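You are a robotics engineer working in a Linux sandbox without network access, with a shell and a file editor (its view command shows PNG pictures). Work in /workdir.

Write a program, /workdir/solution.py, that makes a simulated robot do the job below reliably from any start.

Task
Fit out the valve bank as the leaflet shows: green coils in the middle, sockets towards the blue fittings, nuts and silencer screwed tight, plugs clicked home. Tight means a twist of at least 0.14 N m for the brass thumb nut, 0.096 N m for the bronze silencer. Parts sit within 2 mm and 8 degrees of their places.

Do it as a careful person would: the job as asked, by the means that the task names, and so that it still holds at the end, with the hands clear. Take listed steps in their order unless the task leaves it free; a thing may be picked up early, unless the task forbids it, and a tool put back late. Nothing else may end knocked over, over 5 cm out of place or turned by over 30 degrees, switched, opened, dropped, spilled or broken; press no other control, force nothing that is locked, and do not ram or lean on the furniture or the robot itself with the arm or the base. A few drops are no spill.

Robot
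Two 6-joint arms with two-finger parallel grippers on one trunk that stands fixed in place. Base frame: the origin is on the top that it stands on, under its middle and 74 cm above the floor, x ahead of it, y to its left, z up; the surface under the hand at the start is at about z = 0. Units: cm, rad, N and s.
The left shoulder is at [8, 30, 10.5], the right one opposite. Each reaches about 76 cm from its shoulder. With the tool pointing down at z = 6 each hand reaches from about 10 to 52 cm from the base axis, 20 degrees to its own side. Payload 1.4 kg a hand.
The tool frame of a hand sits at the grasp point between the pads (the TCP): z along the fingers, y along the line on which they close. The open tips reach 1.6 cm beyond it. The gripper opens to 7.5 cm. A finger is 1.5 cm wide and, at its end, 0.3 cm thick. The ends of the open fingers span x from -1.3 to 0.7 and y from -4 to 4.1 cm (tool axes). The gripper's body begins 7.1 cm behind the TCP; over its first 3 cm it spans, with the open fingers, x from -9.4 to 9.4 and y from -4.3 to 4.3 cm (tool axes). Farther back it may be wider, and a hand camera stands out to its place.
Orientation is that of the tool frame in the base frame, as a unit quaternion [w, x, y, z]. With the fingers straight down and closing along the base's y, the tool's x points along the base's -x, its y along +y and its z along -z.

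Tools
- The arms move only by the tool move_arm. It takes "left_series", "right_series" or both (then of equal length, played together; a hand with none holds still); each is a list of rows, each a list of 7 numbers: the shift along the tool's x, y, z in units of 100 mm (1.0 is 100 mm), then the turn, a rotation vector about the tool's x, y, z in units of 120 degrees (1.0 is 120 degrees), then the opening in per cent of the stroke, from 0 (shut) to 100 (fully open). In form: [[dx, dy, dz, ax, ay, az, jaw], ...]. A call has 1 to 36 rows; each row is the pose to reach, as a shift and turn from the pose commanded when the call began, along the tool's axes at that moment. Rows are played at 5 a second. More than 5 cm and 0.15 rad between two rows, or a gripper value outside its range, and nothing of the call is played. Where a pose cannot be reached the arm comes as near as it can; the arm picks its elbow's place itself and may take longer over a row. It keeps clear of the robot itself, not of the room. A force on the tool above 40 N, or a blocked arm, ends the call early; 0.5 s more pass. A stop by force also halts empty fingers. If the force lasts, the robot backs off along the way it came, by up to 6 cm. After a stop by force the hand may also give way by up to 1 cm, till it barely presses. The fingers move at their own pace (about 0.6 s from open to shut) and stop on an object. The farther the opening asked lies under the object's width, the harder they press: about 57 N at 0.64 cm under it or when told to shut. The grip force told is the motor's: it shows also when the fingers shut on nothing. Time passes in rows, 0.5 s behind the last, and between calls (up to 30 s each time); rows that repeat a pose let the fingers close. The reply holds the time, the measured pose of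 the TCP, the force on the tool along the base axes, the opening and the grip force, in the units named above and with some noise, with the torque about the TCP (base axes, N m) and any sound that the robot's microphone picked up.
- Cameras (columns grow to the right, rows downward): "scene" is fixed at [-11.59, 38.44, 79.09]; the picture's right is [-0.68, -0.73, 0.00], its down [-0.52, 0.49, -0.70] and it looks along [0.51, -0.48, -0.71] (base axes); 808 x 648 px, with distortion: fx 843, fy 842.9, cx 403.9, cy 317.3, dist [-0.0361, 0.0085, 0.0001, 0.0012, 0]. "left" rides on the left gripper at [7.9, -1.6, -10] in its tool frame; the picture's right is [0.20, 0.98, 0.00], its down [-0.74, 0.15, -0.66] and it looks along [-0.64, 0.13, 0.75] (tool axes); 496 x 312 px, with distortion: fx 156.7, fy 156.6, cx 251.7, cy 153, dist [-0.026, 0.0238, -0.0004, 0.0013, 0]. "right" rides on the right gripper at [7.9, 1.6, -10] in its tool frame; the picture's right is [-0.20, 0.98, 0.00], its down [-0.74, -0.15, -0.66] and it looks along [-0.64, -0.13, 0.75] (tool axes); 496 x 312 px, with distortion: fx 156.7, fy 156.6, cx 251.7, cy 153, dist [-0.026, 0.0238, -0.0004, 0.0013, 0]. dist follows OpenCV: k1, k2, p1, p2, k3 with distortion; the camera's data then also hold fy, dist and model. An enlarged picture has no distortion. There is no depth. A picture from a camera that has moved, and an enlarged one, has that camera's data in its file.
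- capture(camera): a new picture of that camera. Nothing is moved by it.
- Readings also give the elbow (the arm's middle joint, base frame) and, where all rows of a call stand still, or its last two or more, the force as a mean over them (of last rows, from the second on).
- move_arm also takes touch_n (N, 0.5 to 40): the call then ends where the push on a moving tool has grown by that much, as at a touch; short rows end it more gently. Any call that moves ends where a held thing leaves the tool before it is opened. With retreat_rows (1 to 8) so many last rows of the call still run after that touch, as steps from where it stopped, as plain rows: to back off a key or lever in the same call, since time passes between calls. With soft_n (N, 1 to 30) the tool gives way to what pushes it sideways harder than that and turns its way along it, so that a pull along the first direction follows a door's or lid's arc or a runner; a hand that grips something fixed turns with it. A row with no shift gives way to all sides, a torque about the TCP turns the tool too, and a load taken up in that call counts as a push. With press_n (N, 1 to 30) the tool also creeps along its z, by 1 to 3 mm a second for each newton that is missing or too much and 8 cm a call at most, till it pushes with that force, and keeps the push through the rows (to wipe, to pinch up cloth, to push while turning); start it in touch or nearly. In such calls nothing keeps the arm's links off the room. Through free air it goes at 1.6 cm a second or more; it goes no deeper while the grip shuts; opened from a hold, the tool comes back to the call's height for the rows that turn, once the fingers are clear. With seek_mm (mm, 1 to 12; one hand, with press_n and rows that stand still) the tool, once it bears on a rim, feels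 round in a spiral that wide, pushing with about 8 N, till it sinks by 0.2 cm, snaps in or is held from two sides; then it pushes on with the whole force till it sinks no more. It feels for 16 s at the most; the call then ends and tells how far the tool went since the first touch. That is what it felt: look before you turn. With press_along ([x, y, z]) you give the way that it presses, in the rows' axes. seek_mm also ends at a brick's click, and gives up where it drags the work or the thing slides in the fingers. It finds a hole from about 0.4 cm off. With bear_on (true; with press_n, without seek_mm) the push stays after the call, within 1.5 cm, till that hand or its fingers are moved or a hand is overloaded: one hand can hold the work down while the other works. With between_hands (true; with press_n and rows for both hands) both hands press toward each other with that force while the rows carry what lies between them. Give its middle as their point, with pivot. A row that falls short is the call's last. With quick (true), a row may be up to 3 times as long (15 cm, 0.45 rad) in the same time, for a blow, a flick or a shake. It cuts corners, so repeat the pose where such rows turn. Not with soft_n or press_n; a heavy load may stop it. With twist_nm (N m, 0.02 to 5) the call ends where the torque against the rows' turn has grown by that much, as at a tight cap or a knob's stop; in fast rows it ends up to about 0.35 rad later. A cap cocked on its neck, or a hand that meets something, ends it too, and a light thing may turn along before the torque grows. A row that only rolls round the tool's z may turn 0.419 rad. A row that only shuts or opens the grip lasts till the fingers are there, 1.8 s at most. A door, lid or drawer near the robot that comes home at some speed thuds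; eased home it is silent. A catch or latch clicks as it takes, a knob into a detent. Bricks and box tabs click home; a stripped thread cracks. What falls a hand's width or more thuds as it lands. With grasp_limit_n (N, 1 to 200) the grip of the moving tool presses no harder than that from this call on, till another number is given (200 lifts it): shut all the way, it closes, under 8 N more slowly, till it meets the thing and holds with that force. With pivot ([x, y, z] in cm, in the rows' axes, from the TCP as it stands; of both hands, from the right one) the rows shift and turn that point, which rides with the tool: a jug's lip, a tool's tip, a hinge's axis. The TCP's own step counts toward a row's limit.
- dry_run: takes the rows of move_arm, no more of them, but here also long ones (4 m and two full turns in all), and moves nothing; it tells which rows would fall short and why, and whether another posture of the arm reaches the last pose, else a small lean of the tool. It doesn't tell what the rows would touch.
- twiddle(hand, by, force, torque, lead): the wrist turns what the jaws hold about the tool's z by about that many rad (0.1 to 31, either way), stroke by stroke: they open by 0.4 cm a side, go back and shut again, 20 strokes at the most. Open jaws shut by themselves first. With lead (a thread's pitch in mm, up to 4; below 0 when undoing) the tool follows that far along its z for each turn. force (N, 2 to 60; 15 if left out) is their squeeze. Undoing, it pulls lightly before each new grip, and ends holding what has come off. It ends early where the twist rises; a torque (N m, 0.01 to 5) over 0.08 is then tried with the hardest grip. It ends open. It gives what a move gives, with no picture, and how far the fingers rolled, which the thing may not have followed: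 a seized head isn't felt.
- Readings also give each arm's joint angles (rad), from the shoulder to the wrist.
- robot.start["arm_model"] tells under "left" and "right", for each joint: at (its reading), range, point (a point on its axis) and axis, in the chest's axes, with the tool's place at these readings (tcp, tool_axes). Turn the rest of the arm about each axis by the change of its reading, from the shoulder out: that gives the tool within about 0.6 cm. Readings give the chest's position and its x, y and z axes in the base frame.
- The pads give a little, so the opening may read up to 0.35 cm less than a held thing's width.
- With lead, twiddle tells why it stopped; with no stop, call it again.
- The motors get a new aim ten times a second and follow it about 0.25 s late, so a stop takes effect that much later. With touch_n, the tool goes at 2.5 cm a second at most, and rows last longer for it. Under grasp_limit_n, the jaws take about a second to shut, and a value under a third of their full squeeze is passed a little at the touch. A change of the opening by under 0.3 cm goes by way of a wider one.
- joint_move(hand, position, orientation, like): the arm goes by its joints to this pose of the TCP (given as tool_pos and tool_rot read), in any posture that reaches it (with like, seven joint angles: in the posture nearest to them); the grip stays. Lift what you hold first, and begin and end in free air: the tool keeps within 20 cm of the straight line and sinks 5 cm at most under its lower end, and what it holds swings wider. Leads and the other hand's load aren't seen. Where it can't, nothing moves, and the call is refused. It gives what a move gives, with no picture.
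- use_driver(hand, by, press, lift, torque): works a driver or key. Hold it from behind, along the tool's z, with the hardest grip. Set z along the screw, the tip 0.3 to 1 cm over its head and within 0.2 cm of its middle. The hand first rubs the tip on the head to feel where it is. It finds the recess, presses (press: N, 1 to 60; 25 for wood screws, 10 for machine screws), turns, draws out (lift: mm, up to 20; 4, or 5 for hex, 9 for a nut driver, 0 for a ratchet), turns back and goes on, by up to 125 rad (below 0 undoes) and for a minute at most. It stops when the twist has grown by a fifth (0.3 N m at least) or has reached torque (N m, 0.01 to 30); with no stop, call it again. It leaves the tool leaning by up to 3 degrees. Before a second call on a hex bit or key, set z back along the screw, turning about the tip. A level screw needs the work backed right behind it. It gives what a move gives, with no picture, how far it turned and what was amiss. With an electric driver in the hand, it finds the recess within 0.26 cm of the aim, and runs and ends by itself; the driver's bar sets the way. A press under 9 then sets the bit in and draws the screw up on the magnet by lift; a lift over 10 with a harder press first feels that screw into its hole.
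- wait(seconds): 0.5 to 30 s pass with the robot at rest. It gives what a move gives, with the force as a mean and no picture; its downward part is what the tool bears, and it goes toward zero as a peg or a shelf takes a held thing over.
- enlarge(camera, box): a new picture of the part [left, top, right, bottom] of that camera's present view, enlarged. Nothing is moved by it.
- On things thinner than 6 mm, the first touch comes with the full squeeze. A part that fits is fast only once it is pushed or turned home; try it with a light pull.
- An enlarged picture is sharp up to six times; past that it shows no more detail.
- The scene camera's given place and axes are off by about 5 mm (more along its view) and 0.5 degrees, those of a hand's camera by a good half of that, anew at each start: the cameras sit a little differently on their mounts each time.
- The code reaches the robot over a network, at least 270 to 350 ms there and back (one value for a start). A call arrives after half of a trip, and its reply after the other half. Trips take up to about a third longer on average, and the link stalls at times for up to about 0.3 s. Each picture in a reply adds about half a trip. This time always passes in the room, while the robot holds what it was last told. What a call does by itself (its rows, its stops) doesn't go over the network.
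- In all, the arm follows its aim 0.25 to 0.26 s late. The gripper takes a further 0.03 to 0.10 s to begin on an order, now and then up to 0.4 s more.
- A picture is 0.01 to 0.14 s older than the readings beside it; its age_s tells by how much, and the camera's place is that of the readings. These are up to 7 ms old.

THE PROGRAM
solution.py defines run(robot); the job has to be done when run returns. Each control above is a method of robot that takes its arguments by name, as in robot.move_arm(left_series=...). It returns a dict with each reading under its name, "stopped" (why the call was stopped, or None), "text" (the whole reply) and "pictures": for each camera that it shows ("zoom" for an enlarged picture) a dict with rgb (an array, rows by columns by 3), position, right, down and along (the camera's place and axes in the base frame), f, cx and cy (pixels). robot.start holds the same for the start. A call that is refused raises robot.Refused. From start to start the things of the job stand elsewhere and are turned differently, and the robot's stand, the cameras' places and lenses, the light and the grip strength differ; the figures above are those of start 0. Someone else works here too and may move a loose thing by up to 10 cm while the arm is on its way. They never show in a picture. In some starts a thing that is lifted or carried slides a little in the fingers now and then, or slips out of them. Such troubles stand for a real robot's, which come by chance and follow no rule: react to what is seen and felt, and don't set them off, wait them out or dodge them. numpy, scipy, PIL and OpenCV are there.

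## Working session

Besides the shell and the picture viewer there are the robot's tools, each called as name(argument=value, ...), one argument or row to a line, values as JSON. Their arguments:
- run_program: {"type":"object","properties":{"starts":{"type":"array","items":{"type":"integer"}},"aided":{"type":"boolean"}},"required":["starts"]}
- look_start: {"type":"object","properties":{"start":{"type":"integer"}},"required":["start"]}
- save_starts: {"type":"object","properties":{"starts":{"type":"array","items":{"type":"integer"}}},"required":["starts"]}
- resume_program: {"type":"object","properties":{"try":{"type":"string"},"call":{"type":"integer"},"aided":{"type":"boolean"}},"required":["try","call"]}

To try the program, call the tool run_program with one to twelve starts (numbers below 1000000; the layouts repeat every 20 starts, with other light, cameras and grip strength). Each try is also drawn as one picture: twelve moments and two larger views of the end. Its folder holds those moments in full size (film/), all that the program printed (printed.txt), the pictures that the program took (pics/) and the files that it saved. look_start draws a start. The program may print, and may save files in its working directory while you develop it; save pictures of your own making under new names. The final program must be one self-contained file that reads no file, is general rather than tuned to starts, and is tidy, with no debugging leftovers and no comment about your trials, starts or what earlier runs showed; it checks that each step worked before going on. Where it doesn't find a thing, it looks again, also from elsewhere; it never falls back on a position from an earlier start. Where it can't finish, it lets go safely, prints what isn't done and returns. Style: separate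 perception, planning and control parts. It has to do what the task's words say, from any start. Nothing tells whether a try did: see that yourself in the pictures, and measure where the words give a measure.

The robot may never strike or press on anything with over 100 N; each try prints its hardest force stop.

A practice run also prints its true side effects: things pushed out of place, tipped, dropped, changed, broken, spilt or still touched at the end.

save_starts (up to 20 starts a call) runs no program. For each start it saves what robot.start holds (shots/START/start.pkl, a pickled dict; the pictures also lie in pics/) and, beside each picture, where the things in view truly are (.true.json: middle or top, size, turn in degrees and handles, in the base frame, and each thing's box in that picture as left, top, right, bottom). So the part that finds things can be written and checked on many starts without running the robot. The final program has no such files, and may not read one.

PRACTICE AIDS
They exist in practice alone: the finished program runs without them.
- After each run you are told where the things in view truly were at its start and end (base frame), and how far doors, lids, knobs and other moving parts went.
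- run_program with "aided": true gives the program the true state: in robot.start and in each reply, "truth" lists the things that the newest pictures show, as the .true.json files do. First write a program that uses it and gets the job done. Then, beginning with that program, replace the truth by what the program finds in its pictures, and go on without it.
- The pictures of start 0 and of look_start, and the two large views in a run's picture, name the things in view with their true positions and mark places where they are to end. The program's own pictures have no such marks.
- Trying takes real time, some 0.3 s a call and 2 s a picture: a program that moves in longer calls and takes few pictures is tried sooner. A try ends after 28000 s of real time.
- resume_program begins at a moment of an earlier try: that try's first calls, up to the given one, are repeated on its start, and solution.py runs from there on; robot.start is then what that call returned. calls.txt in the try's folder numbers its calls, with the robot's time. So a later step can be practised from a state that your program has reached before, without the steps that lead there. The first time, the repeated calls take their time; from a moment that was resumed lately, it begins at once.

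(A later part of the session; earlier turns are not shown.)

```bash
cd /workdir/dev; cat p5*.py p7*.py
```

```text
CELL, MAP_CORNER, MAP_SIZE = 0.2, np.array([-42.0, -66.0]), np.array([440, 660])
MAP = np.dstack([*(MAP_CORNER[:, None, None] + CELL * (np.indices(MAP_SIZE) + 0.5)), np.zeros(MAP_SIZE)])


def disc(radius):
    return cv2.getStructuringElement(cv2.MORPH_ELLIPSE, (2 * round(radius / CELL) + 1,) * 2)


class Scene:
    """What is known of the table: the loose and the fitted parts, the leaflet, and where the mat lies bare."""

    def __init__(self):
        self.loose, self.fitted = [], []
        self.leaflet, self.leaflet_found = shift(BOARD_EDGES[1] + 3), False
        self.bare = (np.abs(MAP[..., 1]) < 30) & (MAP[..., 0] < BOARD_EDGES[1] + 3)
        self.posts = []     # the robot's own trunk and feet: place, radius, height

    def heap(self):
        """The likely height of whatever lies on the mat and is too large to be a part."""
        large = cv2.morphologyEx(np.uint8(~self.bare), cv2.MORPH_OPEN, disc(2.0))
        large[apply(inverse(self.leaflet), MAP)[..., 0] > 0] &= np.uint8(np.abs(MAP[..., 1]) > 33)[
            apply(inverse(self.leaflet), MAP)[..., 0] > 0]
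        large[MAP[..., 0] < -24] = 0
        inward = cv2.distanceTransform(large, cv2.DIST_L2, 3) * CELL
        return np.where(large, np.minimum(1.5 + 1.6 * inward, 15), -5).astype(np.float32)

    def within_reach(self, place):
        on_post = any(norm((place - post)[:2]) < radius for post, radius, _ in self.posts)
        return -26 < place[0] < 30 and abs(place[1]) < 46 and not on_post


class Eye:
    """A hand's camera. It finds its own place from the board, and then the parts."""

    def __init__(self, robot, arm, scene):
        self.robot, self.arm, self.scene = robot, arm, scene
        told = robot.start["pictures"][arm.side]
        self.size = np.array(np.shape(told["rgb"])[1::-1])
        self.told_mount = inverse(arm.read) @ told_camera(told)
        self.mount, self.mount_information = self.told_mount, spread(0.25, 0.4)
        self.white, self.wide, self.chances, self.located = np.array([182.0, 170.0, 140.0]), None, None, False

    @property
    def camera(self):
        return self.arm.tool @ self.mount

    def shoot(self, corner, size):
        box = [int(round(edge)) for edge in (*corner, *(corner + size))]
        picture, camera = read_picture(self.robot.enlarge(camera=self.arm.side, box=box))
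        self.arm.read = camera @ inverse(self.told_mount)
        return picture

    def zoom(self, place, half):
        """An enlarged picture of what lies within `half` cm round a place in the site frame."""
        local = apply(inverse(self.camera), place)
        height = 2 * half * self.wide.focal * norm(local) / max(local[2], 2) ** 2
        size = self.size * np.clip(height / self.size[1], 1 / 6, 1)
        return self.shoot(np.clip(self.wide.project(local) - size / 2, 0, self.size - size), size)

    def hand_hiders(self, margin=0.15):
        into, held = inverse(self.mount), self.arm.held
        hiders = [(gripper_shape(round(self.arm.width, 1)), into, margin)]
        return hiders + ([(held.kind.shape, into @ held.frame, 0.3)] if held else [])

    def hiders(self, without=None):
        into = inverse(self.camera)
        parts = [part for part in self.scene.loose + self.scene.fitted if part is not without]
        return self.hand_hiders() + [(part.kind.shape, into @ part.frame, 0.05) for part in parts]

    def find_mount(self):
        """Corrects the camera's place on the tool from the fingers that it sees."""
        self.wide = self.shoot(np.zeros(2), self.size)
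        pictures = [self.wide, self.zoom(apply(self.arm.tool, -0.5 * Z), 2 + self.arm.width / 5)]
        shape, known = gripper_shape(round(self.arm.width, 2)), inverse(self.mount)
        fit = fit_edges(shape, known, pictures[:1], known, self.mount_information, search=0.4)
        fit = fit_edges(shape, fit.frame, pictures, known, self.mount_information, search=0.15)
        if fit.support > 0.45:
            self.mount, self.mount_information = inverse(fit.frame), self.mount_information + 0.1 * fit.information

    def look(self, *zooms):
        """Takes a wide picture and enlarged ones (each a place and a half width), and finds the camera's place."""
        self.wide = self.shoot(np.zeros(2), self.size)
        pictures = [self.zoom(*zoom) for zoom in zooms]
        self.located = self.locate([self.wide] + pictures)
        if self.located:
            seen = self.wide.paint(self.wide.canvas(255), BOARD_SHAPE, inverse(self.camera))
            board = self.wide.smooth[(seen == BOARD) & ~self.covered(self.hiders())]
            if len(board) > 6000:
                self.white = np.median(board, axis=0) * 165 / np.median(board, axis=0).mean()
        self.chances = materials(self.wide.smooth, self.white)
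        return pictures

    def locate(self, pictures):
        arm, hiders, expected = self.arm, self.hiders(), inverse(self.camera)
        rotation, doubt = expected[:3, :3], arm.calibration.doubt(arm.joints)
        effect = -np.block([[rotation, rotation @ np.cross(np.eye(3), arm.tool[:3, 3])], [0 * rotation, rotation]])
        belief = np.linalg.inv(4 * effect @ doubt @ effect.T)

        def best_fit(starts):
            fits = [fit_edges(BOARD_SHAPE, start, [self.wide], expected, belief, hiders, search)
                    for start in starts for search in (0.3, 0.7)]
            return max(fits, key=lambda one: one.support, default=Fit(expected))

        fit, lost = best_fit([expected]), np.trace(doubt[3:, 3:]) > (1.5 * DEG) ** 2
        if lost or fit.support < 0.55:
            fit = best_fit([fit.frame] + search_edges(BOARD_SHAPE, expected, self.wide, hiders, 14 * DEG if lost else 4 * DEG))
        if lost and fit.support < 0.72:
            fit = best_fit(fit.frame @ shift(y=stems * STEM_PITCH) for stems in range(-2, 3))
        if len(pictures) > 1:
            fit = fit_edges(BOARD_SHAPE, fit.frame, pictures, expected, belief, hiders, 0.1)
        if fit.support < (0.65 if lost else 0.55) or fit.count < (250 if lost else 60):
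            return False
        arm.calibration.learn(arm.joints, inverse(self.mount @ fit.frame), 0.2 * effect.T @ fit.information @ effect)
        return True

    def covered(self, hiders, rim=2):
        """The pixels of the wide picture that show these shapes."""
        canvas = self.wide.canvas()
        for shape, frame, _ in hiders:
            self.wide.paint(canvas, shape, frame, 1)
        return cv2.dilate(canvas, np.ones((2 * rim + 1,) * 2)) > 0

    def map_mat(self):
        """Notes where the wide picture shows bare mat."""
        local = apply(inverse(self.camera), MAP)
        pixels = np.float32(self.wide.project(local))
        self.scene.bare |= (cv2.remap(self.chances[MAT], pixels, None, cv2.INTER_LINEAR) > 0.6) & (local[..., 2] > 3)

    def leaflet_evidence(self, frames):
        """For each of these poses of the leaflet, how much of its lower outline has paper inside and mat outside."""
        along, up = np.linspace(-20.5, 20.5, 42), np.outer(np.linspace(0.5, 4, 8), turn(Y * 27 * DEG) @ Z)
        inside = np.vstack([np.outer(along, Y) + up[0], up + 20.4 * Y, up - 20.4 * Y])
        outside = np.vstack([np.outer(along, Y) - 0.6 * X, up + 21.6 * Y, up - 21.6 * Y])
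        shares = []
        for points, image in ((inside, self.chances[PALE]), (outside, self.chances[MAT])):
            pixels = np.float32(self.wide.project(carry(inverse(self.camera) @ frames, points)))
            shares.append(cv2.remap(image, pixels, None, cv2.INTER_LINEAR))
        return np.sum(shares[0] * shares[1], axis=1)

    def closeup(self, kinds, place, picture=None, expected=None):
        """The part that lies at a place."""
        half = max(kind.shape.radius for kind in kinds) + 1
        picture = picture or self.zoom(place, half + 0.3)
        hiders = self.hiders(expected) + [(BOARD_SHAPE, inverse(self.camera), -0.15)]
        return Closeup(picture, self.camera, self.white, place, half, hiders).recognise(kinds, expected)

    def seated_part(self, part):
        """What a new look shows of a part that should be on its seat."""
        half = part.kind.shape.radius + 1
        picture, _ = self.look((part.middle, half + 0.3), (part.frame[:3, 3], 6))
        closeup = SeatCloseup(picture, self.camera, self.white, part.middle, half, self.hiders(part))
        return closeup.recognise([part.kind], part)

    def held_part(self, picture=None):
        """The part between the jaws, with its pose in the tool frame."""
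        held = self.arm.held
        half = held.kind.shape.radius + 1
        picture = picture or self.zoom(apply(self.arm.tool, held.middle), half)
        hiders = self.hand_hiders(-0.02)[:1]
        return HeldCloseup(picture, self.mount, self.white, held.middle, half, hiders).recognise([held.kind], held)

    def is_gone(self, part):
        """Whether the wide picture shows that a part is no longer where it was."""
        local = apply(inverse(self.camera), part.middle)
        if local[2] < 4 or norm(local) > 38 or not self.wide.shows(self.wide.project(local), 8):
            return False
        body = self.wide.paint(self.wide.canvas(255), part.kind.shape, inverse(self.camera) @ part.frame)
        body = np.isin(body, part.kind.colours)
        shown = body & ~self.covered(self.hiders(part))
        if shown.sum() < 0.6 * body.sum() + 10 or hidden(local[None], [(BOARD_SHAPE, inverse(self.camera), 0.2)])[0]:
            return False
        return self.chances[part.kind.colours][:, shown].sum(axis=0).mean() < 0.3

    def strays(self, kinds):
        """Places where the wide picture has a patch in the colour of these kinds that no known thing explains."""
        camera, places = self.camera, []
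        known = self.covered(self.hiders() + [(LEAFLET_SHAPE, inverse(camera) @ self.scene.leaflet, 0),
                                              (STEMS_SHAPE, inverse(camera), 0)])
        colours = sorted({colour for kind in kinds for colour in kind.colours})
        mask = cv2.morphologyEx(np.uint8((self.chances[colours].sum(axis=0) > 0.5) & ~known), cv2.MORPH_OPEN, np.ones((3, 3)))
        _, _, stats, centres = cv2.connectedComponentsWithStats(cv2.morphologyEx(mask, cv2.MORPH_CLOSE, np.ones((3, 3))))
        radius = min(kind.shape.radius for kind in kinds)
        for count, ray in zip(stats[1:, cv2.CC_STAT_AREA], self.wide.rays(centres[1:])):
            direction, place = camera[:3, :3] @ ray, camera[:3, 3]
            for _ in range(2):
                depth = (camera[2, 3] - ground(place) - 1.3) / max(-direction[2], 0.01)
                place = camera[:3, 3] + depth * direction
            area = count * (depth / self.wide.focal) ** 2 / norm(ray)
            if 0.3 < area / radius ** 2 < 9 and depth * norm(ray) < 45 and self.scene.within_reach(place):
                places.append(place)
        return sorted(places, key=lambda place: norm(place - camera[:3, 3]))


# ======================================================================================================================
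# Control
# ======================================================================================================================

FULL_OPENING = 7.5
SHAKE = np.outer([1, -0.7, 0.45, -0.25, 0], [0.015, 0.015, -0.015, 0.025, 0.025, 0.025])


class Setback(Exception):
    """A move did not go as planned; the job goes on from what is seen next."""


class Arm:
    """One arm: its readings, the pose that it was last told, and the part that it holds."""

    def __init__(self, robot, side, base, scene):
        self.robot, self.side = robot, side
        self.linkage = Linkage(robot.start, side)
        self.calibration = Calibration(self.linkage, base)
        self.take(robot.start)
        self.aim, self.opening = self.read, FULL_OPENING
        self.held, self.failures, self.parked, self.snapped = None, [], False, False
        self.eye = Eye(robot, self, scene)

    def take(self, reply):
        w, x, y, z = reply[f"{self.side}_tool_rot"]
        self.read = pose(Rotation.from_quat([x, y, z, w]).as_matrix(), reply[f"{self.side}_tool_pos"])
        self.width, self.posture = reply[f"{self.side}_gripper_width"], reply[f"{self.side}_joint angles"]
        if any(sound in str(reply.get("heard")) for sound in ("snap", "click")):
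            self.snapped = True
        return reply

    @property
    def joints(self):
        return self.linkage.solve(self.read)

    @property
    def tool(self):
        return self.calibration.tool(self.joints)

    def anchor(self):
        """Tells the arm to be where it is, so that the pose from which its rows count is known."""
        self.aim = self.read
        x, y, z, w = map(float, Rotation.from_matrix(self.read[:3, :3]).as_quat())
        with contextlib.suppress(self.robot.Refused):
            self.take(self.robot.joint_move(hand=self.side, position=self.read[:3, 3].tolist(), orientation=[w, x, y, z],
                                            like=list(self.posture)))

    def play(self, aims, **options):
        """Sends the tool through these poses, given as the readings have them."""
        jaw = float(np.clip(100 * self.opening / FULL_OPENING, 0, 100))
        rows = [[*map(float, step[:3, 3] / 10), *map(float, turn_vector(step[:3, :3]) / (120 * DEG)), jaw]
                for step in inverse(self.aim) @ np.asarray(aims)]
        reply = self.take(self.robot.move_arm(**{f"{self.side}_series": rows}, **options))
        self.aim, self.parked = aims[-1], False
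        if reply["stopped"] or "press_n" in options or norm(gap(aims[-1], self.read)[:3]) > 2:
            self.anchor()
        return reply

    def follow(self, waypoints, pace=1.0, shake=0.0):
        """Moves along a path of joint angles. A fading shake at its end frees the joints from their friction."""
        joints = spaced(self.linkage, [self.linkage.solve(self.aim), *waypoints], pace)
        aims = self.linkage.tool(np.vstack([joints, joints[-1] + shake * SHAKE]) if shake else joints)
        for chunk in np.array_split(aims, 1 + (len(aims) - 1) // 36):
            reply = self.play(chunk)
            if reply["stopped"] or norm(gap(chunk[-1], self.read)[:3]) > 2:
                raise Setback(f"the {self.side} arm did not get there: {reply['stopped'] or 'it fell short'}")

    def go(self, tool, pace=0.5, shake=0.0):
        self.follow([self.calibration.joints(tool)], pace, shake)

    def rise(self, height):
        tool = self.tool
        self.follow([within_reach(self, shift(z=share * height) @ tool) for share in (0.3, 0.6, 1)], 0.3)

    def trim(self, tool, tolerance, shake=0.0):
        """Moves on, against the joints' friction, till the tool is near this pose."""
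        for _ in range(3):
            miss = gap(tool, self.tool)
            if norm(miss[:3]) < tolerance and norm(miss[3:]) < 12 * tolerance * DEG:
                break
            start = self.joints if shake else self.linkage.solve(self.aim)
            self.follow([start + self.calibration.joints(tool) - self.joints], 0.5, shake)

    def open(self, opening):
        self.opening = opening
        self.play([self.aim])

    def shut(self, force=200):
        self.opening = 0
        self.play([self.aim], grasp_limit_n=force)

    def roll(self, axis, tool, end, rate, **options):
        """Turns a tool pose clockwise about the z of a frame, from where the hand is to this angle.

        Returns whether the turn was stopped on the way.
        """
        start = wrap(heading(tool[:3, 0]) - heading(self.calibration.tool(self.linkage.solve(self.aim))[:3, 0]))
        paces = np.r_[0.3, 0.7, np.ones(int(abs(end - start) / rate)), 0.7, 0.3]
        tools = axis @ axis_spins(2, -start - (end - start) * np.cumsum(paces) / paces.sum()) @ inverse(axis) @ tool
        joints = np.array([self.calibration.joints(one) for one in tools])
        return bool(self.play(self.linkage.tool(joints), quick=True, **options)["stopped"])

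    def press(self, force, rows, **options):
        self.play([self.aim] * rows, press_n=force, **options)

    def holds_fast(self):
        """Whether a light pull leaves the held part where it is."""
        before = self.tool
        for pull in (0.9, 1.6):
            self.go(shift(z=pull) @ before, 0.1)
            risen = self.tool[2, 3] - before[2, 3]
            if not 0.12 < risen < 0.45:
                break
        self.go(before, 0.1)
        return risen < 0.35
```

```bash
cd /workdir/dev; cat p6*.py
```

```text
# ======================================================================================================================
# Planning
# ======================================================================================================================

FINGERTIP = 1.587
JAW_PLAY = 1.1      # how much wider than a part the jaws open round it
HOVER = 3.0         # how far above a grasp or a setting-down the hand stops to look
DOWN = np.diag([-1.0, 1.0, -1.0, 1.0])


def stamp(heights, shape, frame):
    """Raises a height map to the top of each solid of a shape."""
    for corners, _, _ in shape.solids:
        corners = apply(frame, corners)
        cells = cv2.convexHull(np.round(((corners[:, :2] - MAP_CORNER) / CELL - 0.5)[:, ::-1] * 8).astype(np.int32))
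        np.maximum(heights, cv2.fillConvexPoly(np.zeros_like(heights), cells, float(corners[:, 2].max()), shift=3), heights)
    return heights


BOARD_HEIGHTS = stamp(np.zeros(MAP_SIZE, np.float32), BOARD_SHAPE, shift())


@functools.lru_cache(maxsize=None)
def hand_points(width):
    """Points over the gripper, in the tool frame, with all that its fingers sweep as they open round this width."""
    points = []
    for side in (-1, 1):
        sections = np.array(finger_sections(width, side))
        sections[:, 2:, 1] += side * JAW_PLAY / 2
        for level, count in ((0, 3), (0.25, 3), (0.55, 4), (1, 4), (1.3, 4), (1.65, 4), (2, 4)):
            lower = min(int(level), 1)
            section = sections[lower] + (level - lower) * (sections[lower + 1] - sections[lower])
            points += [*np.linspace(section[2], section[3], count), *section[:2]]
    points += [(x, y, -7.1) for x in np.linspace(-9.4, 0.6, 5) for y in np.linspace(-4.3, 4.3, 4)]
    points += [(-9.4, y, -10) for y in (-3, 0, 3)]
    return np.array(points)


class Terrain:
    """The heights of all that a hand must keep clear of, grown by three margins, and those of the cloth."""

    MARGINS = ((0.2, 0.03, 25.0), (0.6, 0.08, 0.5), (1.6, 0.16, 0.12))     # sideways, upward per cm from the tips, cost

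    def __init__(self, scene, without=None):
        self.heights = BOARD_HEIGHTS.copy()
        behind, along, _ = np.moveaxis(apply(inverse(scene.leaflet), MAP), -1, 0)
        sheet = (behind > -0.2) & ((np.abs(along) < 21.6) | (not scene.leaflet_found))
        self.heights[sheet] = np.minimum((behind[sheet] + 0.4) / np.tan(27 * DEG), 27)
        for place, radius, height in scene.posts:
            self.heights[np.linalg.norm(MAP[..., :2] - place[:2], axis=-1) < radius] = height
        for part in scene.loose + scene.fitted:
            if part is not without:
                stamp(self.heights, part.kind.shape, part.frame)
        self.levels = [cv2.dilate(self.heights, disc(margin)) for margin, _, _ in self.MARGINS]
        self.cloth = scene.heap()

    @staticmethod
    def cells(points):
        cells = np.clip(((points[..., :2] - MAP_CORNER) / CELL).astype(np.int32), 0, MAP_SIZE - 1)
        return cells[..., 0] * MAP_SIZE[1] + cells[..., 1]

    def crowding(self, linkage, tools, joints, points):
        """The cost of how near the hand comes to things, for each of these tool poses."""
        points = linkage.hand(tools, joints, points)
        lever = np.linalg.norm(points[:1] - carry(tools[:1], FINGERTIP * Z[None]), axis=2)
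        cells, cost = self.cells(points), 0
        for level, (_, slope, weight) in zip(self.levels, self.MARGINS):
            cost = cost + weight * np.clip((level.take(cells) + 0.1 + slope * lever - points[..., 2]).max(axis=1), 0, 1.5)
        return cost + 0.4 * np.maximum((self.cloth.take(cells) + 0.5 - points[..., 2]).max(axis=1), 0)

    def spots(self, radius, count=20):
        """Places, well spread, where a flat and free patch of this radius lies."""
        flat = cv2.dilate(self.heights, disc(radius)) - cv2.erode(self.heights, disc(radius)) < 0.05
        free = flat & (np.abs(self.heights - ground(MAP)) < 0.05) & (cv2.dilate(self.cloth, disc(radius + 2)) < 0)
        free &= (MAP[..., 0] > -17) & (MAP[..., 0] < 15) & (np.abs(MAP[..., 1]) < 27)
        places = (MAP + self.heights[..., None] * Z)[::2, ::2][free[::2, ::2]]
        distances, spots = np.linalg.norm(places - (-12, 0, 0), axis=1) * -1 + 1e3, []
        for _ in range(min(count, len(places))):
            spots.append(places[distances.argmax()])
            distances = np.minimum(distances, np.linalg.norm((places - spots[-1]) * (1, 1, 4), axis=1))
        return spots


def cramping(arm, joints, points):
    """The cost of how near the joints come to their stops and the hand to the robot's own body."""
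    room, clearance = arm.calibration.room(joints), arm.linkage.clearance(joints, points)
    cost = 2 * np.maximum(0.15 - room, 0) + 30 * np.maximum(0.04 - room, 0)
    return cost + 0.3 * np.maximum(2.5 - clearance, 0) + 4 * np.maximum(0.9 - clearance, 0)


class Grasp:
    """A pose of the tool in a part's frame, the part's width there, and what such a grasp costs."""

    def __init__(self, frame, width, cost=0.0):
        self.frame, self.width, self.cost = frame, width, cost


@functools.lru_cache(maxsize=None)
def grasps_of(kind):
    grasps = []
    for closing, width, point, stands in kind.holds:
        for sign, angle, (rank, (depth, offset)) in itertools.product((1, -1)[:1 + (kind.folds == 1)],
                                                                     np.arange(0, 360, 15) * DEG, enumerate(stands)):
            frame = pose(swing(Y, sign * closing) @ turn(Y * angle), point) @ shift(offset, 0, depth - FINGERTIP)
            if kind.shape.distance(apply(frame, hand_points(width + 0.3))).min() > 0.05:
                grasps.append(Grasp(frame, width, 0.12 * rank))
    return grasps


class Options:
    """Ways to hold a part at given placements. Each placement has a number, shared by those that look alike."""

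    def __init__(self, grasps, rotations, places, numbers, steepest):
        frames = np.array([grasp.frame for grasp in grasps])
        axes = np.einsum("pi,gij->pgj", rotations[:, 2, :3], frames[:, :3, :3])
        level = np.abs(axes[..., 1])
        turned, self.grasp = np.nonzero((level <= max(level.min() + 0.06, 0.06)) & (-axes[..., 2] > np.cos(steepest)))
        self.number = (numbers[turned] + (numbers.max() + 1) * np.arange(len(places))[:, None]).ravel()
        self.placement = np.concatenate([shift(*place) @ rotations[turned] for place in places])
        self.grasp = np.tile(self.grasp, len(places))
        self.tool = self.placement @ frames[self.grasp]
        self.width = np.array([grasp.width for grasp in grasps])[self.grasp]
        self.bias = np.array([grasp.cost for grasp in grasps])[self.grasp] + 0.5 * (1 + self.tool[:, 2, 2])

    def costs(self, arm, terrain, rise, sweep=(0.0,)):
        """What each way costs for an arm that comes down to it from `rise` above and may roll to these angles."""
        calibration, linkage = arm.calibration, arm.linkage
        costs = np.full(len(self.tool), np.inf)
        for width in np.unique(self.width):
            rows = np.flatnonzero(self.width == width)
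            for rows in np.array_split(rows, 1 + len(rows) // 4000):
                above = calibration.rough_joints(shift(z=rise) @ self.tool[rows])
                reached, points = calibration.room(above) > 0, hand_points(width)
                rows, cramp, crowding = rows[reached], cramping(arm, above[reached], points), 0
                for roll in sweep:
                    tools = self.tool[rows] @ spin(Z * roll)
                    joints = calibration.rough_joints(tools)
                    cramp = np.maximum(cramp, np.where(calibration.room(joints) > 0, cramping(arm, joints, points), np.inf))
                    crowding = np.maximum(crowding, terrain.crowding(linkage, tools, joints, points))
                costs[rows] = self.bias[rows] + cramp + crowding
        for tool in arm.failures:
            costs[np.abs(self.tool - tool)[:, :3].reshape(-1, 12).max(axis=1) < 0.6] += 3
        return costs


def least(count, groups, values):
    result = np.full(count, np.inf)
    np.minimum.at(result, groups, values)
    return result


class Route:
    """The cheapest ways to bring one part to its seat: at once, or by setting it down and taking it anew."""

    RISKS = {(NUT, 1): 1.5, (SILENCER, 0): 0.8, (PLUG, 0): 0.1}

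    def __init__(self, arms, scene, part, step):
        self.arms, self.part, self.kind, self.step = arms, part, part.kind, step
        self.terrain, self.grasps = Terrain(scene, part), grasps_of(part.kind)
        self.rests, self.spots, self.values = None, None, None
        seats = self.seats(self.grasps)
        self.onward = {arm: least(len(self.grasps), seats.grasp, self.seat_costs(seats, arm)) for arm in arms}

    def seats(self, grasps):
        return Options(grasps, self.step.seat @ self.kind.copies, [0 * Z], np.zeros(self.kind.folds, int),
                       6 * DEG if self.step.torque else 35 * DEG)

    def seat_costs(self, seats, arm):
        sweep = (0, -50 * DEG, 50 * DEG) if self.step.torque else (0,)
        facing = 0.1 * (1 + seats.tool[:, 0, 0])
        return seats.costs(arm, self.terrain, self.step.depth + 0.6, sweep) + 3 * (1 + seats.tool[:, 2, 2]) + facing

    def stops(self, grasps):
        options = Options(grasps, self.rests[0], self.spots, self.rests[1], 50 * DEG)
        options.bias += self.rests[2][options.number % (self.rests[1].max() + 1)] / 2
        return options

    def allow_stops(self):
        """Works out what it costs to go on from each pose in which the part could be set down."""
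        kind, rotations, numbers, risks = self.kind, [], [], []
        lying = self.part.frame[2, 2] < 0.9
        for index, up in enumerate(kind.rests[:3 if kind.folds == 1 else 2] if lying else kind.rests[:1]):
            for rotation in kind.turned_up(up, 15 * DEG):
                frame = pose(rotation, -rotation @ kind.shape.middle)
                frame = shift(z=-apply(frame, kind.shape.corners)[:, 2].min()) @ frame
                rotations += list(frame @ kind.copies)
                numbers += [len(risks)] * kind.folds
                risks.append(self.RISKS.get((kind, index), 0.0))
        self.rests = np.array(rotations), np.array(numbers), np.array(risks)
        self.spots = self.terrain.spots(kind.shape.radius + 0.3)
        stops = self.stops(self.grasps)
        costs = {arm: stops.costs(arm, self.terrain, HOVER) for arm in self.arms}
        for _ in range(3):
            self.values = np.min([least(len(risks) * len(self.spots), stops.number,
                                        1 + costs[arm] + self.onward[arm][stops.grasp]) for arm in self.arms], axis=0)
            for arm in self.arms:
                detour = least(len(self.grasps), stops.grasp, costs[arm] + self.values[stops.number])
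                self.onward[arm] = np.minimum(self.onward[arm], detour)

    def pick(self, frame, preferred=None):
        """The cost, the arm and the grasp with which to take the part from this pose.

        `preferred` is an arm, its tool pose, and what it is worth to keep to them.
        """
        options = Options(self.grasps, frame @ self.kind.copies, [0 * Z], np.zeros(self.kind.folds, int), 50 * DEG)
        costs = {arm: options.costs(arm, self.terrain, HOVER) for arm in self.arms}
        if preferred:
            arm, tool, worth = preferred
            costs[arm] = costs[arm] - worth * (np.sum(options.tool[:, :3, :3] * tool[:3, :3], axis=(1, 2)) > 2.96)
        while True:
            totals = np.array([costs[arm] + self.onward[arm][options.grasp] for arm in self.arms])
            if self.values is not None or totals.min(initial=np.inf) < 1.6:
                break
            self.allow_stops()
        if not np.isfinite(totals).any():
            return np.inf, None, None
        side, best = np.unravel_index(totals.argmin(), totals.shape)
        return totals.min(), self.arms[side], Grasp(inverse(frame) @ options.tool[best], options.width[best])

    def place(self, arm):
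        """The pose to which the arm should bring the part that it holds, and whether that is its seat."""
        frame, kind = arm.held.frame, self.kind
        across = spin(Z * (heading(frame[1, :3]) - np.pi / 2)) if kind.folds > 4 else shift()
        grasps = [Grasp(inverse(frame @ across), round(arm.width, 1))]
        seats = self.seats(grasps)
        costs = self.seat_costs(seats, arm)
        if self.values is None and costs.min(initial=np.inf) > 1.6:
            self.allow_stops()
        if self.values is not None:
            stops = self.stops(grasps)
            distances = np.linalg.norm(stops.tool[:, :3, 3] - arm.tool[:3, 3], axis=1)
            totals = stops.costs(arm, self.terrain, HOVER) + np.minimum(self.values[stops.number], 50) + 0.004 * distances
            if totals.min(initial=np.inf) < costs.min(initial=np.inf):
                return stops.placement[totals.argmin()] @ inverse(across), False
        return (seats.placement[costs.argmin()] @ inverse(across), True) if np.isfinite(costs).any() else (None, False)


def within_reach(arm, tool):
    """The joints for a tool pose, pitched outward or drawn inward as little as the arm's reach demands."""
    out = unit((tool[:3, 3] - apply(arm.calibration.stand, arm.linkage.foot)) * (1, 1, 0))
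    changes = sorted(itertools.product(np.arange(0, 50, 2), np.arange(0, 20, 2)), key=lambda one: one[0] + 4 * one[1])
    joints = arm.calibration.rough_joints(np.array([
        nudge(tool, np.r_[-inward * out, np.cross(out, Z) * pitch * DEG]) for pitch, inward in changes]))
    room = arm.calibration.room(joints)
    return np.clip(joints[np.minimum(room, 0.03).argmax()], arm.linkage.low + 0.02, arm.linkage.high - 0.02)


def spaced(linkage, waypoints, step):
    """Joint angles along a path, eased at its ends, of which none is more than `step` rows from the one before."""
    fine = np.vstack([np.linspace(a, b, 12, endpoint=False) for a, b in zip(waypoints, waypoints[1:])] + [waypoints[-1]])
    tools = linkage.tool(fine)
    turns = np.arccos(np.clip((np.sum(tools[1:, :3, :3] * tools[:-1, :3, :3], axis=(1, 2)) - 1) / 2, -1, 1))
    shifts = np.linalg.norm(np.diff(tools[:, :3, 3], axis=0), axis=1)
    run = np.r_[0, np.cumsum(np.maximum(turns / 0.14, shifts / 4.0) + 1e-9)]
    rows = np.arange(int(np.ceil(run[-1] / step)) + 2)
    paces = np.minimum(np.minimum(rows + 1, len(rows) - rows) / 3, 1)
    return np.array([np.interp(np.cumsum(paces) / paces.sum() * run[-1], run, angles) for angles in fine.T]).T


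def plan_path(arm, terrain, goal):
    """Waypoints from where the arm is to these joints: up, across at a height that clears everything, and down."""
    calibration, linkage, start = arm.calibration, arm.linkage, arm.joints
    ends = calibration.tool(start), calibration.tool(goal)
    points = hand_points(round(max(arm.width, arm.opening) - JAW_PLAY / 2, 1))
    if arm.held:
        points = np.vstack([points, apply(arm.held.frame, arm.held.kind.shape.corners[::2])])
    best = np.inf, None
    for height, drift in itertools.product((0, 7, 10, 12.5, 15, 19, 23), (0, 7, 14)):
        up, down = ([within_reach(arm, shift(np.clip(6 - end[0, 3], -drift, drift) * share ** 2, 0,
                                             share * max(height - end[2, 3], 0)) @ end)
                     for share in (0.25, 0.5, 1) if height > end[2, 3] or drift] for end in ends)
        waypoints = [start, *up, *down[::-1], goal]
        joints = spaced(linkage, waypoints, 0.35)
        tools = calibration.rough_tools(joints)
        crowding = terrain.crowding(linkage, tools, joints, points)
        away = np.min([np.linalg.norm(carry(tools, points[::20]) - apply(end, points[::20]), axis=2).max(axis=1)
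                       for end in ends], axis=0)
        lowered = terrain.crowding(linkage, shift(z=-1.2) @ tools, joints, points) * (away > 3)
        clearance = linkage.clearance(joints, points)
        cramp = 10 * max(0.6 - clearance.min(), 0) + 0.5 * np.max(np.maximum(2.5 - clearance, 0) * (away > 3))
        cost = 4 * crowding.max() + min(lowered.max(), 10) + cramp + 0.004 * len(joints)
        best = min(best, (cost, waypoints), key=lambda one: one[0])
    return best[1]


def stroke_range(arm, terrain, tool, width):
    """The widest range of angles through which a hand can turn about its own z at this pose."""
    angles = np.arange(-150, 151, 5) * DEG
    tools = tool @ axis_spins(2, angles)
    joints = arm.calibration.rough_joints(tools)
    crowding = terrain.crowding(arm.linkage, tools, joints, hand_points(width))
    free = (cramping(arm, joints, hand_points(width)) < 0.21) & (crowding < crowding.min() + 0.5)
    runs = [list(run) for inside, run in itertools.groupby(range(len(angles)), free.__getitem__) if inside]
    widest = max(runs, key=len, default=[len(angles) // 2])
    return angles[widest[0]], angles[widest[-1]]


def tool_for(target, held, near):
    """The tool pose close to `near` that brings the held part to the target, or to a pose that looks the same."""
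    now = near @ held.frame
    if held.kind.folds > 4:
        target = pose(swing(now[:3, 2], target[:3, 2]) @ now[:3, :3], target[:3, 3])
    else:
        target = max(target @ held.kind.copies, key=lambda copy: np.sum(copy[:3, :3] * now[:3, :3]))
    return target @ inverse(held.frame)


def free_tool(arm, terrain, radius):
    """An upright tool pose near the present one, with the fingertips on a free patch of this radius."""
    tools = np.array([shift(*spot + FINGERTIP * Z) @ spin(Z * yaw) @ DOWN for spot in terrain.spots(radius, 40)
                      for yaw in np.arange(-90, 91, 30) * DEG])
    above, points = shift(z=1.5) @ tools, hand_points(round(arm.width, 1))
    joints = arm.calibration.rough_joints(above)
    costs = terrain.crowding(arm.linkage, above, joints, points)
    costs += 0.02 * np.linalg.norm(tools[:, :3, 3] - arm.tool[:3, 3], axis=1) + 10 * cramping(arm, joints, points)
    return tools[costs.argmin()]
```

```bash
cd /workdir/dev; cat p8*.py
```

```text
class Step:
    """A step of the leaflet: a kind of part, its seat, and how far it goes down from the seat's mouth.

    `catch` is the height over the seat at which a thread or a latch takes the part. A screwed part also has the
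    twist to give it (N m), and the height over its seat at which the fingertips turn it.
    """

    def __init__(self, name, kind, seat, depth, catch=0.0, torque=0.0, tips=0.0):
        self.name, self.kind, self.seat, self.depth = name, kind, seat, depth
        self.catch, self.torque, self.tips = catch, torque, tips


STEPS = ([Step(f"coil {number}", kind, stem, STEM_HEIGHT) for number, (kind, stem)
          in enumerate(zip((BLACK_COIL, GREEN_COIL, GREEN_COIL, BLACK_COIL), STEMS), 1)]
         + [Step(f"nut {number}", NUT, stem @ shift(z=COIL_HEIGHT), STEM_HEIGHT - COIL_HEIGHT, 0.73, 0.24, 0.42)
            for number, stem in enumerate(STEMS, 1)]
         + [Step(f"plug {number}", PLUG, stem @ SOCKET, 0.8, 0.2) for number, stem in enumerate(STEMS, 1)]
         + [Step("silencer", SILENCER, PORT @ shift(z=-0.8), 0.8, 0.55, 0.17, 2.45)])
LOOKALIKES = [[BLACK_COIL], [GREEN_COIL], [PLUG], [NUT, SILENCER]]
SURVEY_VIEWS = [(-4, 12, 17, 0), (9, 15, 16, 0), (7, 27, 19, 0), (-12, 19, 17, 0)]
FIRST_VIEWS = [SURVEY_VIEWS[0], SURVEY_VIEWS[0], (-2, 4, 17, 0), (0, 10, 21, 0)]
SEARCH_VIEWS = [(-8, 4, 14, 0), (12, 8, 12, -50), (14, 22, 12, -80), (14, 22, 12, 60), (-2, 8, 14, -80), (-10, 14, 14, -90),
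                (-10, 24, 14, 70), (3, 27, 20, 70), (-16, 22, 12, 0), (20, 25, 12, 0)]
PATIENCE = 12       # setbacks in one step after which the job is given up
EMPTY = 0.8         # jaws that close farther than this hold nothing


class Job:
    def __init__(self, robot):
        self.robot, self.scene = robot, Scene()
        width, height = np.shape(robot.start["pictures"]["scene"]["rgb"])[1::-1]
        site, _ = find_board(*read_picture(robot.enlarge(camera="scene", box=[0, 0, width, height])))
        self.arms = [Arm(robot, side, inverse(site), self.scene) for side in ("left", "right")]
        self.move_stand(inverse(site))
        self.leaflet_poses = np.array([shift(x, y) @ spin(Z * yaw * DEG) for x in np.arange(20, 30, 0.3)
                                       for y in np.arange(-22, 22, 0.6) for yaw in np.arange(-6, 6.1, 1.5)])
        self.leaflet_votes = np.zeros(len(self.leaflet_poses))
        self.route, self.tries = None, 0    # the plan for the part in hand, and how often it was offered to its seat
        self.started = None                 # the arm and the part that it has left on the present step's seat
        self.done = []

    def move_stand(self, base):
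        """Notes where the robot stands in the site frame, also for an arm that has not yet seen the board."""
        self.scene.posts = [(apply(base, (0, 0, 0)), 6.5, 60)]
        for arm in self.arms:
            self.scene.posts.append((apply(base, arm.linkage.foot), 5.5, 13))
            if not arm.calibration.values.any():
                arm.calibration.base = base

    # ---- Moving about

    def travel(self, arm, goal, shake=0.0):
        for other in self.arms:
            if other is not arm:
                self.park(other)
        arm.follow(plan_path(arm, Terrain(self.scene), goal)[1:], shake=shake)

    def park(self, arm):
        if not arm.parked:
            outward = spin(Z * np.sign(arm.linkage.foot[1]) * 25 * DEG)
            rest = arm.linkage.solve(shift(*arm.linkage.foot[:2]) @ outward @ shift(27, 0, 22) @ DOWN)
            arm.follow(plan_path(arm, Terrain(self.scene), rest)[1:])
            arm.parked = True

    # ---- Finding the parts

    def missing(self, kind):
        parts = self.scene.loose + self.scene.fitted + [arm.held for arm in self.arms if arm.held]
        return kind.count - sum(part.kind is kind for part in parts)

    def take_stock(self, eye, keep=None):
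        """Drops the parts that the newest wide picture no longer shows, and adds those that it shows anew."""
        scene = self.scene
        if not eye.located:
            return
        scene.loose = [part for part in scene.loose if part is keep or not eye.is_gone(part)]
        for kinds in LOOKALIKES:
            for place in eye.strays(kinds)[:6]:
                if any(self.missing(kind) > 0 for kind in kinds):
                    part = eye.closeup(kinds, place)
                    if part.sure and all(norm(part.middle - other.middle) > 1.2 for other in scene.loose + scene.fitted):
                        scene.loose.append(part)

    def view_from(self, arm, x, y, z, yaw):
        side = np.sign(arm.linkage.foot[1])
        self.travel(arm, within_reach(arm, shift(x, side * y, z) @ spin(Z * side * yaw * DEG) @ DOWN))

    def lock_on(self, arm):
        """Looks down from one place after another till this hand's camera has found the board."""
        arm.opening = FULL_OPENING
        for view in FIRST_VIEWS:
            self.view_from(arm, *view)
            arm.eye.find_mount()
            arm.eye.look()
            if arm.eye.located:
                return
            if not any(one.calibration.values.any() for one in self.arms):
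                self.move_stand(inverse(find_board(arm.eye.wide, arm.read @ arm.eye.mount)[0]))
        raise Setback(f"the {arm.side} camera does not find the board")

    def survey(self):
        """Lets each hand look over its side of the table, for the parts, the leaflet and the bare mat."""
        for arm in self.arms:
            arm.anchor()
        for arm in self.arms:
            self.lock_on(arm)
            for number, view in enumerate(SURVEY_VIEWS):
                if number > 0:
                    arm.opening = 3.0 if number % 2 else FULL_OPENING
                    self.view_from(arm, *view)
                    if number == 1:
                        arm.eye.find_mount()
                    arm.eye.look()
                if arm.eye.located:
                    self.move_stand(arm.calibration.stand)
                    arm.eye.map_mat()
                    self.leaflet_votes += arm.eye.leaflet_evidence(self.leaflet_poses)
                    self.scene.leaflet = self.leaflet_poses[self.leaflet_votes.argmax()]
                    self.take_stock(arm.eye)
        self.scene.leaflet_found = True

    def search(self, kind):
        """Looks from one place after another till no part of this kind is missing."""
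        for arm in sorted(self.arms, key=lambda arm: arm.parked):
            for view in SURVEY_VIEWS + SEARCH_VIEWS:
                if self.missing(kind) <= 0:
                    return
                arm.opening = FULL_OPENING
                self.view_from(arm, *view)
                arm.eye.look()
                self.take_stock(arm.eye)

    # ---- Taking a part

    def fetch(self, step):
        """Takes up the part for this step that is easiest to bring to its seat."""
        if not any(part.kind is step.kind for part in self.scene.loose):
            self.search(step.kind)
        routes = [Route(self.arms, self.scene, part, step) for part in self.scene.loose if part.kind is step.kind]
        choices = [(*route.pick(route.part.frame), route) for route in routes]
        _, arm, grasp, self.route = min(choices, key=lambda choice: choice[0], default=(None,) * 4)
        if arm is None:
            raise Setback(f"no {step.kind.name} is found that a hand can take")
        self.tries = 0
        self.pick(self.route.part, *self.approach(self.route, arm, grasp))

    def approach(self, route, arm, grasp):
        """Brings a hand over a part and looks at it closely. Returns the arm and the grasp once the two agree."""
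        part = route.part
        for worth in (0.3, 0.8, 2, 5):
            tool = part.frame @ grasp.frame
            arm.opening = grasp.width + JAW_PLAY
            arm.failures.append(tool)
            self.travel(arm, within_reach(arm, shift(z=HOVER) @ tool), shake=1)
            picture, = arm.eye.look((part.middle, part.kind.shape.radius + 1.3))
            seen = arm.eye.closeup([part.kind], part.middle, picture, part)
            if not seen.likely:
                self.scene.loose.remove(part)
                raise Setback(f"the {part.kind.name} is not where it was")
            arm.failures.pop()
            part.frame, looked = seen.frame, arm
            self.take_stock(arm.eye, part)
            route.terrain = Terrain(self.scene, part)
            _, arm, grasp = route.pick(part.frame, (arm, tool, worth))
            if arm is None:
                raise Setback(f"no hand can take the {part.kind.name}")
            change = gap(part.frame @ grasp.frame, tool)
            if arm is looked and norm(change[:3]) < 1.0 and norm(change[3:]) < 12 * DEG:
                return arm, grasp
        raise Setback(f"the {part.kind.name} looks different each time")

    def pick(self, part, arm, grasp):
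        tool = part.frame @ grasp.frame
        arm.opening = grasp.width + JAW_PLAY
        arm.failures.append(tool)
        arm.follow([arm.calibration.joints(shift(z=height) @ tool) for height in (HOVER - 0.6, 1.2, 0.2)], 0.3)
        arm.trim(tool, 0.12)
        miss = (inverse(tool) @ arm.tool)[:3, 3]
        arm.shut()
        self.scene.loose.remove(part)
        arm.held = Part(part.kind, shift(-miss[0], 0, -miss[2]) @ inverse(grasp.frame))
        arm.rise(HOVER)
        self.check_held(arm)
        arm.failures.pop()

    def check_held(self, arm, picture=None):
        seen = arm.eye.held_part(picture) if arm.width > EMPTY else None
        if not (seen and seen.likely):
            arm.held.support = 0.0
            raise Setback(f"the {arm.held.kind.name} is not in the hand as it should be")
        arm.held = seen

    # ---- Bringing it to its seat

    def deliver(self, arm, step):
        """Brings the held part to its seat, or to a place from which a better hold can be had."""
        target, at_seat = self.route.place(arm) if arm.held.likely and self.tries < 3 else (None, False)
        if target is None:
            self.put_aside(arm)
        elif not at_seat:
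            self.set_down(arm, target)
        else:
            self.tries += 1
            arm.snapped = False
            self.insert(arm, step, target)
            if step.torque:
                self.start_thread(arm, step)
            elif step.catch:
                self.click(arm, step)
            self.leave(arm, step)

    def line_up(self, arm, target, height, tolerance):
        """Brings the held part to this height above a target, by what the hand's camera sees of both."""
        planned = tool = target @ inverse(arm.held.frame)
        self.travel(arm, within_reach(arm, shift(z=height + 0.5) @ tool), shake=1)
        for _ in range(3):
            self.look_at_held(arm, target)
            tool = tool_for(target, arm.held, tool)
            if norm(gap(tool, planned)[:3]) > 0.6 or norm(gap(tool, planned)[3:]) > 7 * DEG:
                raise Setback(f"the {arm.held.kind.name} has moved in the fingers")
            miss = gap(shift(z=height) @ tool, arm.tool)
            arm.trim(shift(z=height) @ tool, tolerance, shake=1)
            if norm(miss[:2]) < 0.3 and norm(miss[3:]) < 1.5 * DEG:
                break
        return tool

    def look_at_held(self, arm, target):
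        """Finds anew where the hand and its part are; returns that part's height over the target."""
        pictures = arm.eye.look((apply(arm.tool, arm.held.middle), arm.held.kind.shape.radius + 0.6), (target[:3, 3], 6))
        self.check_held(arm, pictures[0])
        return (arm.tool @ arm.held.frame)[2, 3] - target[2, 3]

    def let_go(self, arm):
        part = Part(arm.held.kind, arm.tool @ arm.held.frame)
        arm.held = None
        arm.open(min(arm.width + JAW_PLAY, FULL_OPENING))
        return part

    def set_down(self, arm, target):
        tool = self.line_up(arm, target, 0.8, 0.2)
        arm.go(shift(z=-0.15) @ tool, 0.1)
        self.scene.loose.append(self.let_go(arm))
        arm.rise(HOVER)

    def put_aside(self, arm):
        """Lowers whatever the hand holds on to a free patch till it touches, and lets go."""
        reach = arm.held.kind.shape.radius
        tool = free_tool(arm, Terrain(self.scene), reach + 1)
        self.travel(arm, within_reach(arm, shift(z=2 * reach) @ tool))
        for height in np.arange(2 * reach - 0.4, -0.7, -0.4):
            arm.go(shift(z=height) @ tool, 0.1)
            if arm.tool[2, 3] > tool[2, 3] + height + 0.4:
                break
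        self.let_go(arm)
        arm.rise(HOVER + 1)
        arm.eye.look()
        self.take_stock(arm.eye)

    def insert(self, arm, step, target):
        """Lowers the held part into its seat as far as it goes unforced, and feels for the way where it meets a rim."""
        tool = self.line_up(arm, target, step.depth + 0.3, 0.08)
        for attempt in range(3):
            height = arm.tool[2, 3] - tool[2, 3]
            for level in np.linspace(height, step.catch - 0.25, 2 + int(height - step.catch))[1:]:
                arm.go(shift(z=level) @ tool, 0.12)
                if arm.tool[2, 3] - tool[2, 3] > level + 0.7:
                    break
            if self.look_at_held(arm, target) < step.catch + 0.16:
                return
            arm.press(8, 3, seek_mm=3 + attempt)
            if self.look_at_held(arm, target) < step.catch + 0.2:
                return
            tool = tool_for(target, arm.held, tool)
            if arm.tool[2, 3] - tool[2, 3] > step.depth - 0.2:
                arm.rise(0.6)
                arm.trim(shift(z=step.depth + 0.3) @ tool, 0.08, shake=1)
        raise Setback(f"the {step.kind.name} does not go into its seat")

    def click(self, arm, step):
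        for force in (10, 16, 24):
            if not arm.snapped:
                arm.press(force, 8)
        if not (arm.snapped or arm.holds_fast()):
            raise Setback(f"the {step.kind.name} has not clicked")

    def start_thread(self, arm, step):
        tool = shift(z=-0.3) @ arm.tool
        last = stroke_range(arm, Terrain(self.scene), tool, round(arm.width, 1))[1]
        arm.roll(step.seat, tool, min(last, 1.5), 0.14, twist_nm=step.torque)
        if not arm.holds_fast():
            raise Setback(f"the thread of the {step.kind.name} has not caught")

    def leave(self, arm, step):
        self.let_go(arm)
        self.started = arm, Part(step.kind, step.seat)
        self.scene.fitted.append(self.started[1])

    # ---- Making it fast

    def screw(self, arm, step, part):
        """Turns a part on its thread, stroke by stroke, till it bears the twist."""
        width = part.kind.holds[0][1]
        tool = step.seat @ shift(z=step.tips + FINGERTIP) @ DOWN
        first, last = stroke_range(arm, Terrain(self.scene, part), tool, width)
        middle = (first + last) / 2
        arm.opening = width + 1.4
        if norm(gap(tool, arm.tool)[:3]) > 1.5:
            self.travel(arm, within_reach(arm, shift(z=2) @ tool @ spin(Z * middle)), shake=1)
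            arm.eye.look()
            arm.go(tool @ spin(Z * middle), 0.2)
        for _ in range(int(70 / max(last - first, 1))):
            if self.stroke(arm, step, tool, first, last, 40, 0.28, 0.6 * step.torque):
                if self.stroke(arm, step, tool, middle - 0.4, middle + 0.5, 200, 0.05, step.torque):
                    return True
            if arm.gripped < EMPTY:
                break
        return False

    def stroke(self, arm, step, tool, first, last, squeeze, rate, twist):
        """Goes back with open jaws, grips, turns and opens. Returns whether the twist stopped the turn."""
        opening = arm.opening
        arm.roll(step.seat, shift(z=0.1) @ tool, first, 0.28)
        arm.eye.look()
        arm.shut(squeeze)
        arm.gripped = arm.width
        stopped = arm.width > EMPTY and arm.roll(step.seat, tool, last, rate, twist_nm=twist)
        arm.open(opening)
        return stopped

    def secure(self, step):
        """Tightens the part that was left on the seat, if it is screwed, and looks whether it sits as it should."""
        arm, part = self.started
        tight = not step.torque or self.screw(arm, step, part)
        arm.rise(2.5)
        seen = arm.eye.seated_part(part)
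        if seen.likely and tight and abs(gap(seen.frame, step.seat)[2]) < (0.33 if step.catch else 0.2):
            self.started = None
            self.done.append(step)
            return
        if not (seen.likely and step.torque):
            self.started = None
            self.scene.fitted.remove(part)
            self.scene.loose += [seen] if seen.likely else []
        raise Setback(f"the {step.kind.name} does not sit as it should")

    # ---- The whole job

    def recover(self, step):
        """Brings the working hand out of contact after a setback, and looks where things are now."""
        for arm in self.arms:
            if arm.parked:
                continue
            if arm.held and arm.width < EMPTY:
                arm.held = None
            elif arm.held and norm((arm.tool @ arm.held.frame - step.seat)[:3, 3]) < step.depth and arm.holds_fast():
                self.leave(arm, step)
            elif not arm.held and arm.opening == 0:
                arm.open(min(arm.width + JAW_PLAY, FULL_OPENING))
            arm.rise(float(np.clip(13 - arm.tool[2, 3], 0.5, 5)))
            if not arm.held:
                arm.open(FULL_OPENING)
            arm.eye.look()
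            self.take_stock(arm.eye)
            if arm.held:
                self.check_held(arm)

    def advance(self, step):
        """Does the next thing that this step needs."""
        carriers = [arm for arm in self.arms if arm.held]
        if not self.scene.leaflet_found:
            self.survey()
        elif self.started:
            self.secure(step)
        elif carriers:
            self.deliver(carriers[0], step)
        else:
            self.fetch(step)

    def complete(self, step):
        """Works at a step till it is done or patience runs out."""
        setbacks = 0
        for _ in range(4 * PATIENCE):
            try:
                self.advance(step)
            except (Setback, self.robot.Refused) as setback:
                print(f"{step.name}: {setback}")
                setbacks += 1
                with contextlib.suppress(Setback, self.robot.Refused):
                    self.recover(step)
            if step in self.done or setbacks > PATIENCE:
                break
        return step in self.done

    def withdraw(self):
        """Puts down what a hand still holds, and takes both hands away from the work."""
        for arm in sorted(self.arms, key=lambda arm: arm.parked):
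            with contextlib.suppress(Setback, self.robot.Refused):
                if arm.held:
                    self.put_aside(arm)
                self.park(arm)


def run(robot):
    job = Job(robot)
    for step in STEPS:
        if not job.complete(step):
            break
    job.withdraw()
    left = [step.name for step in STEPS if step not in job.done]
    print(f"Not done: {', '.join(left)}." if left else "The valve bank is fitted out.")
```

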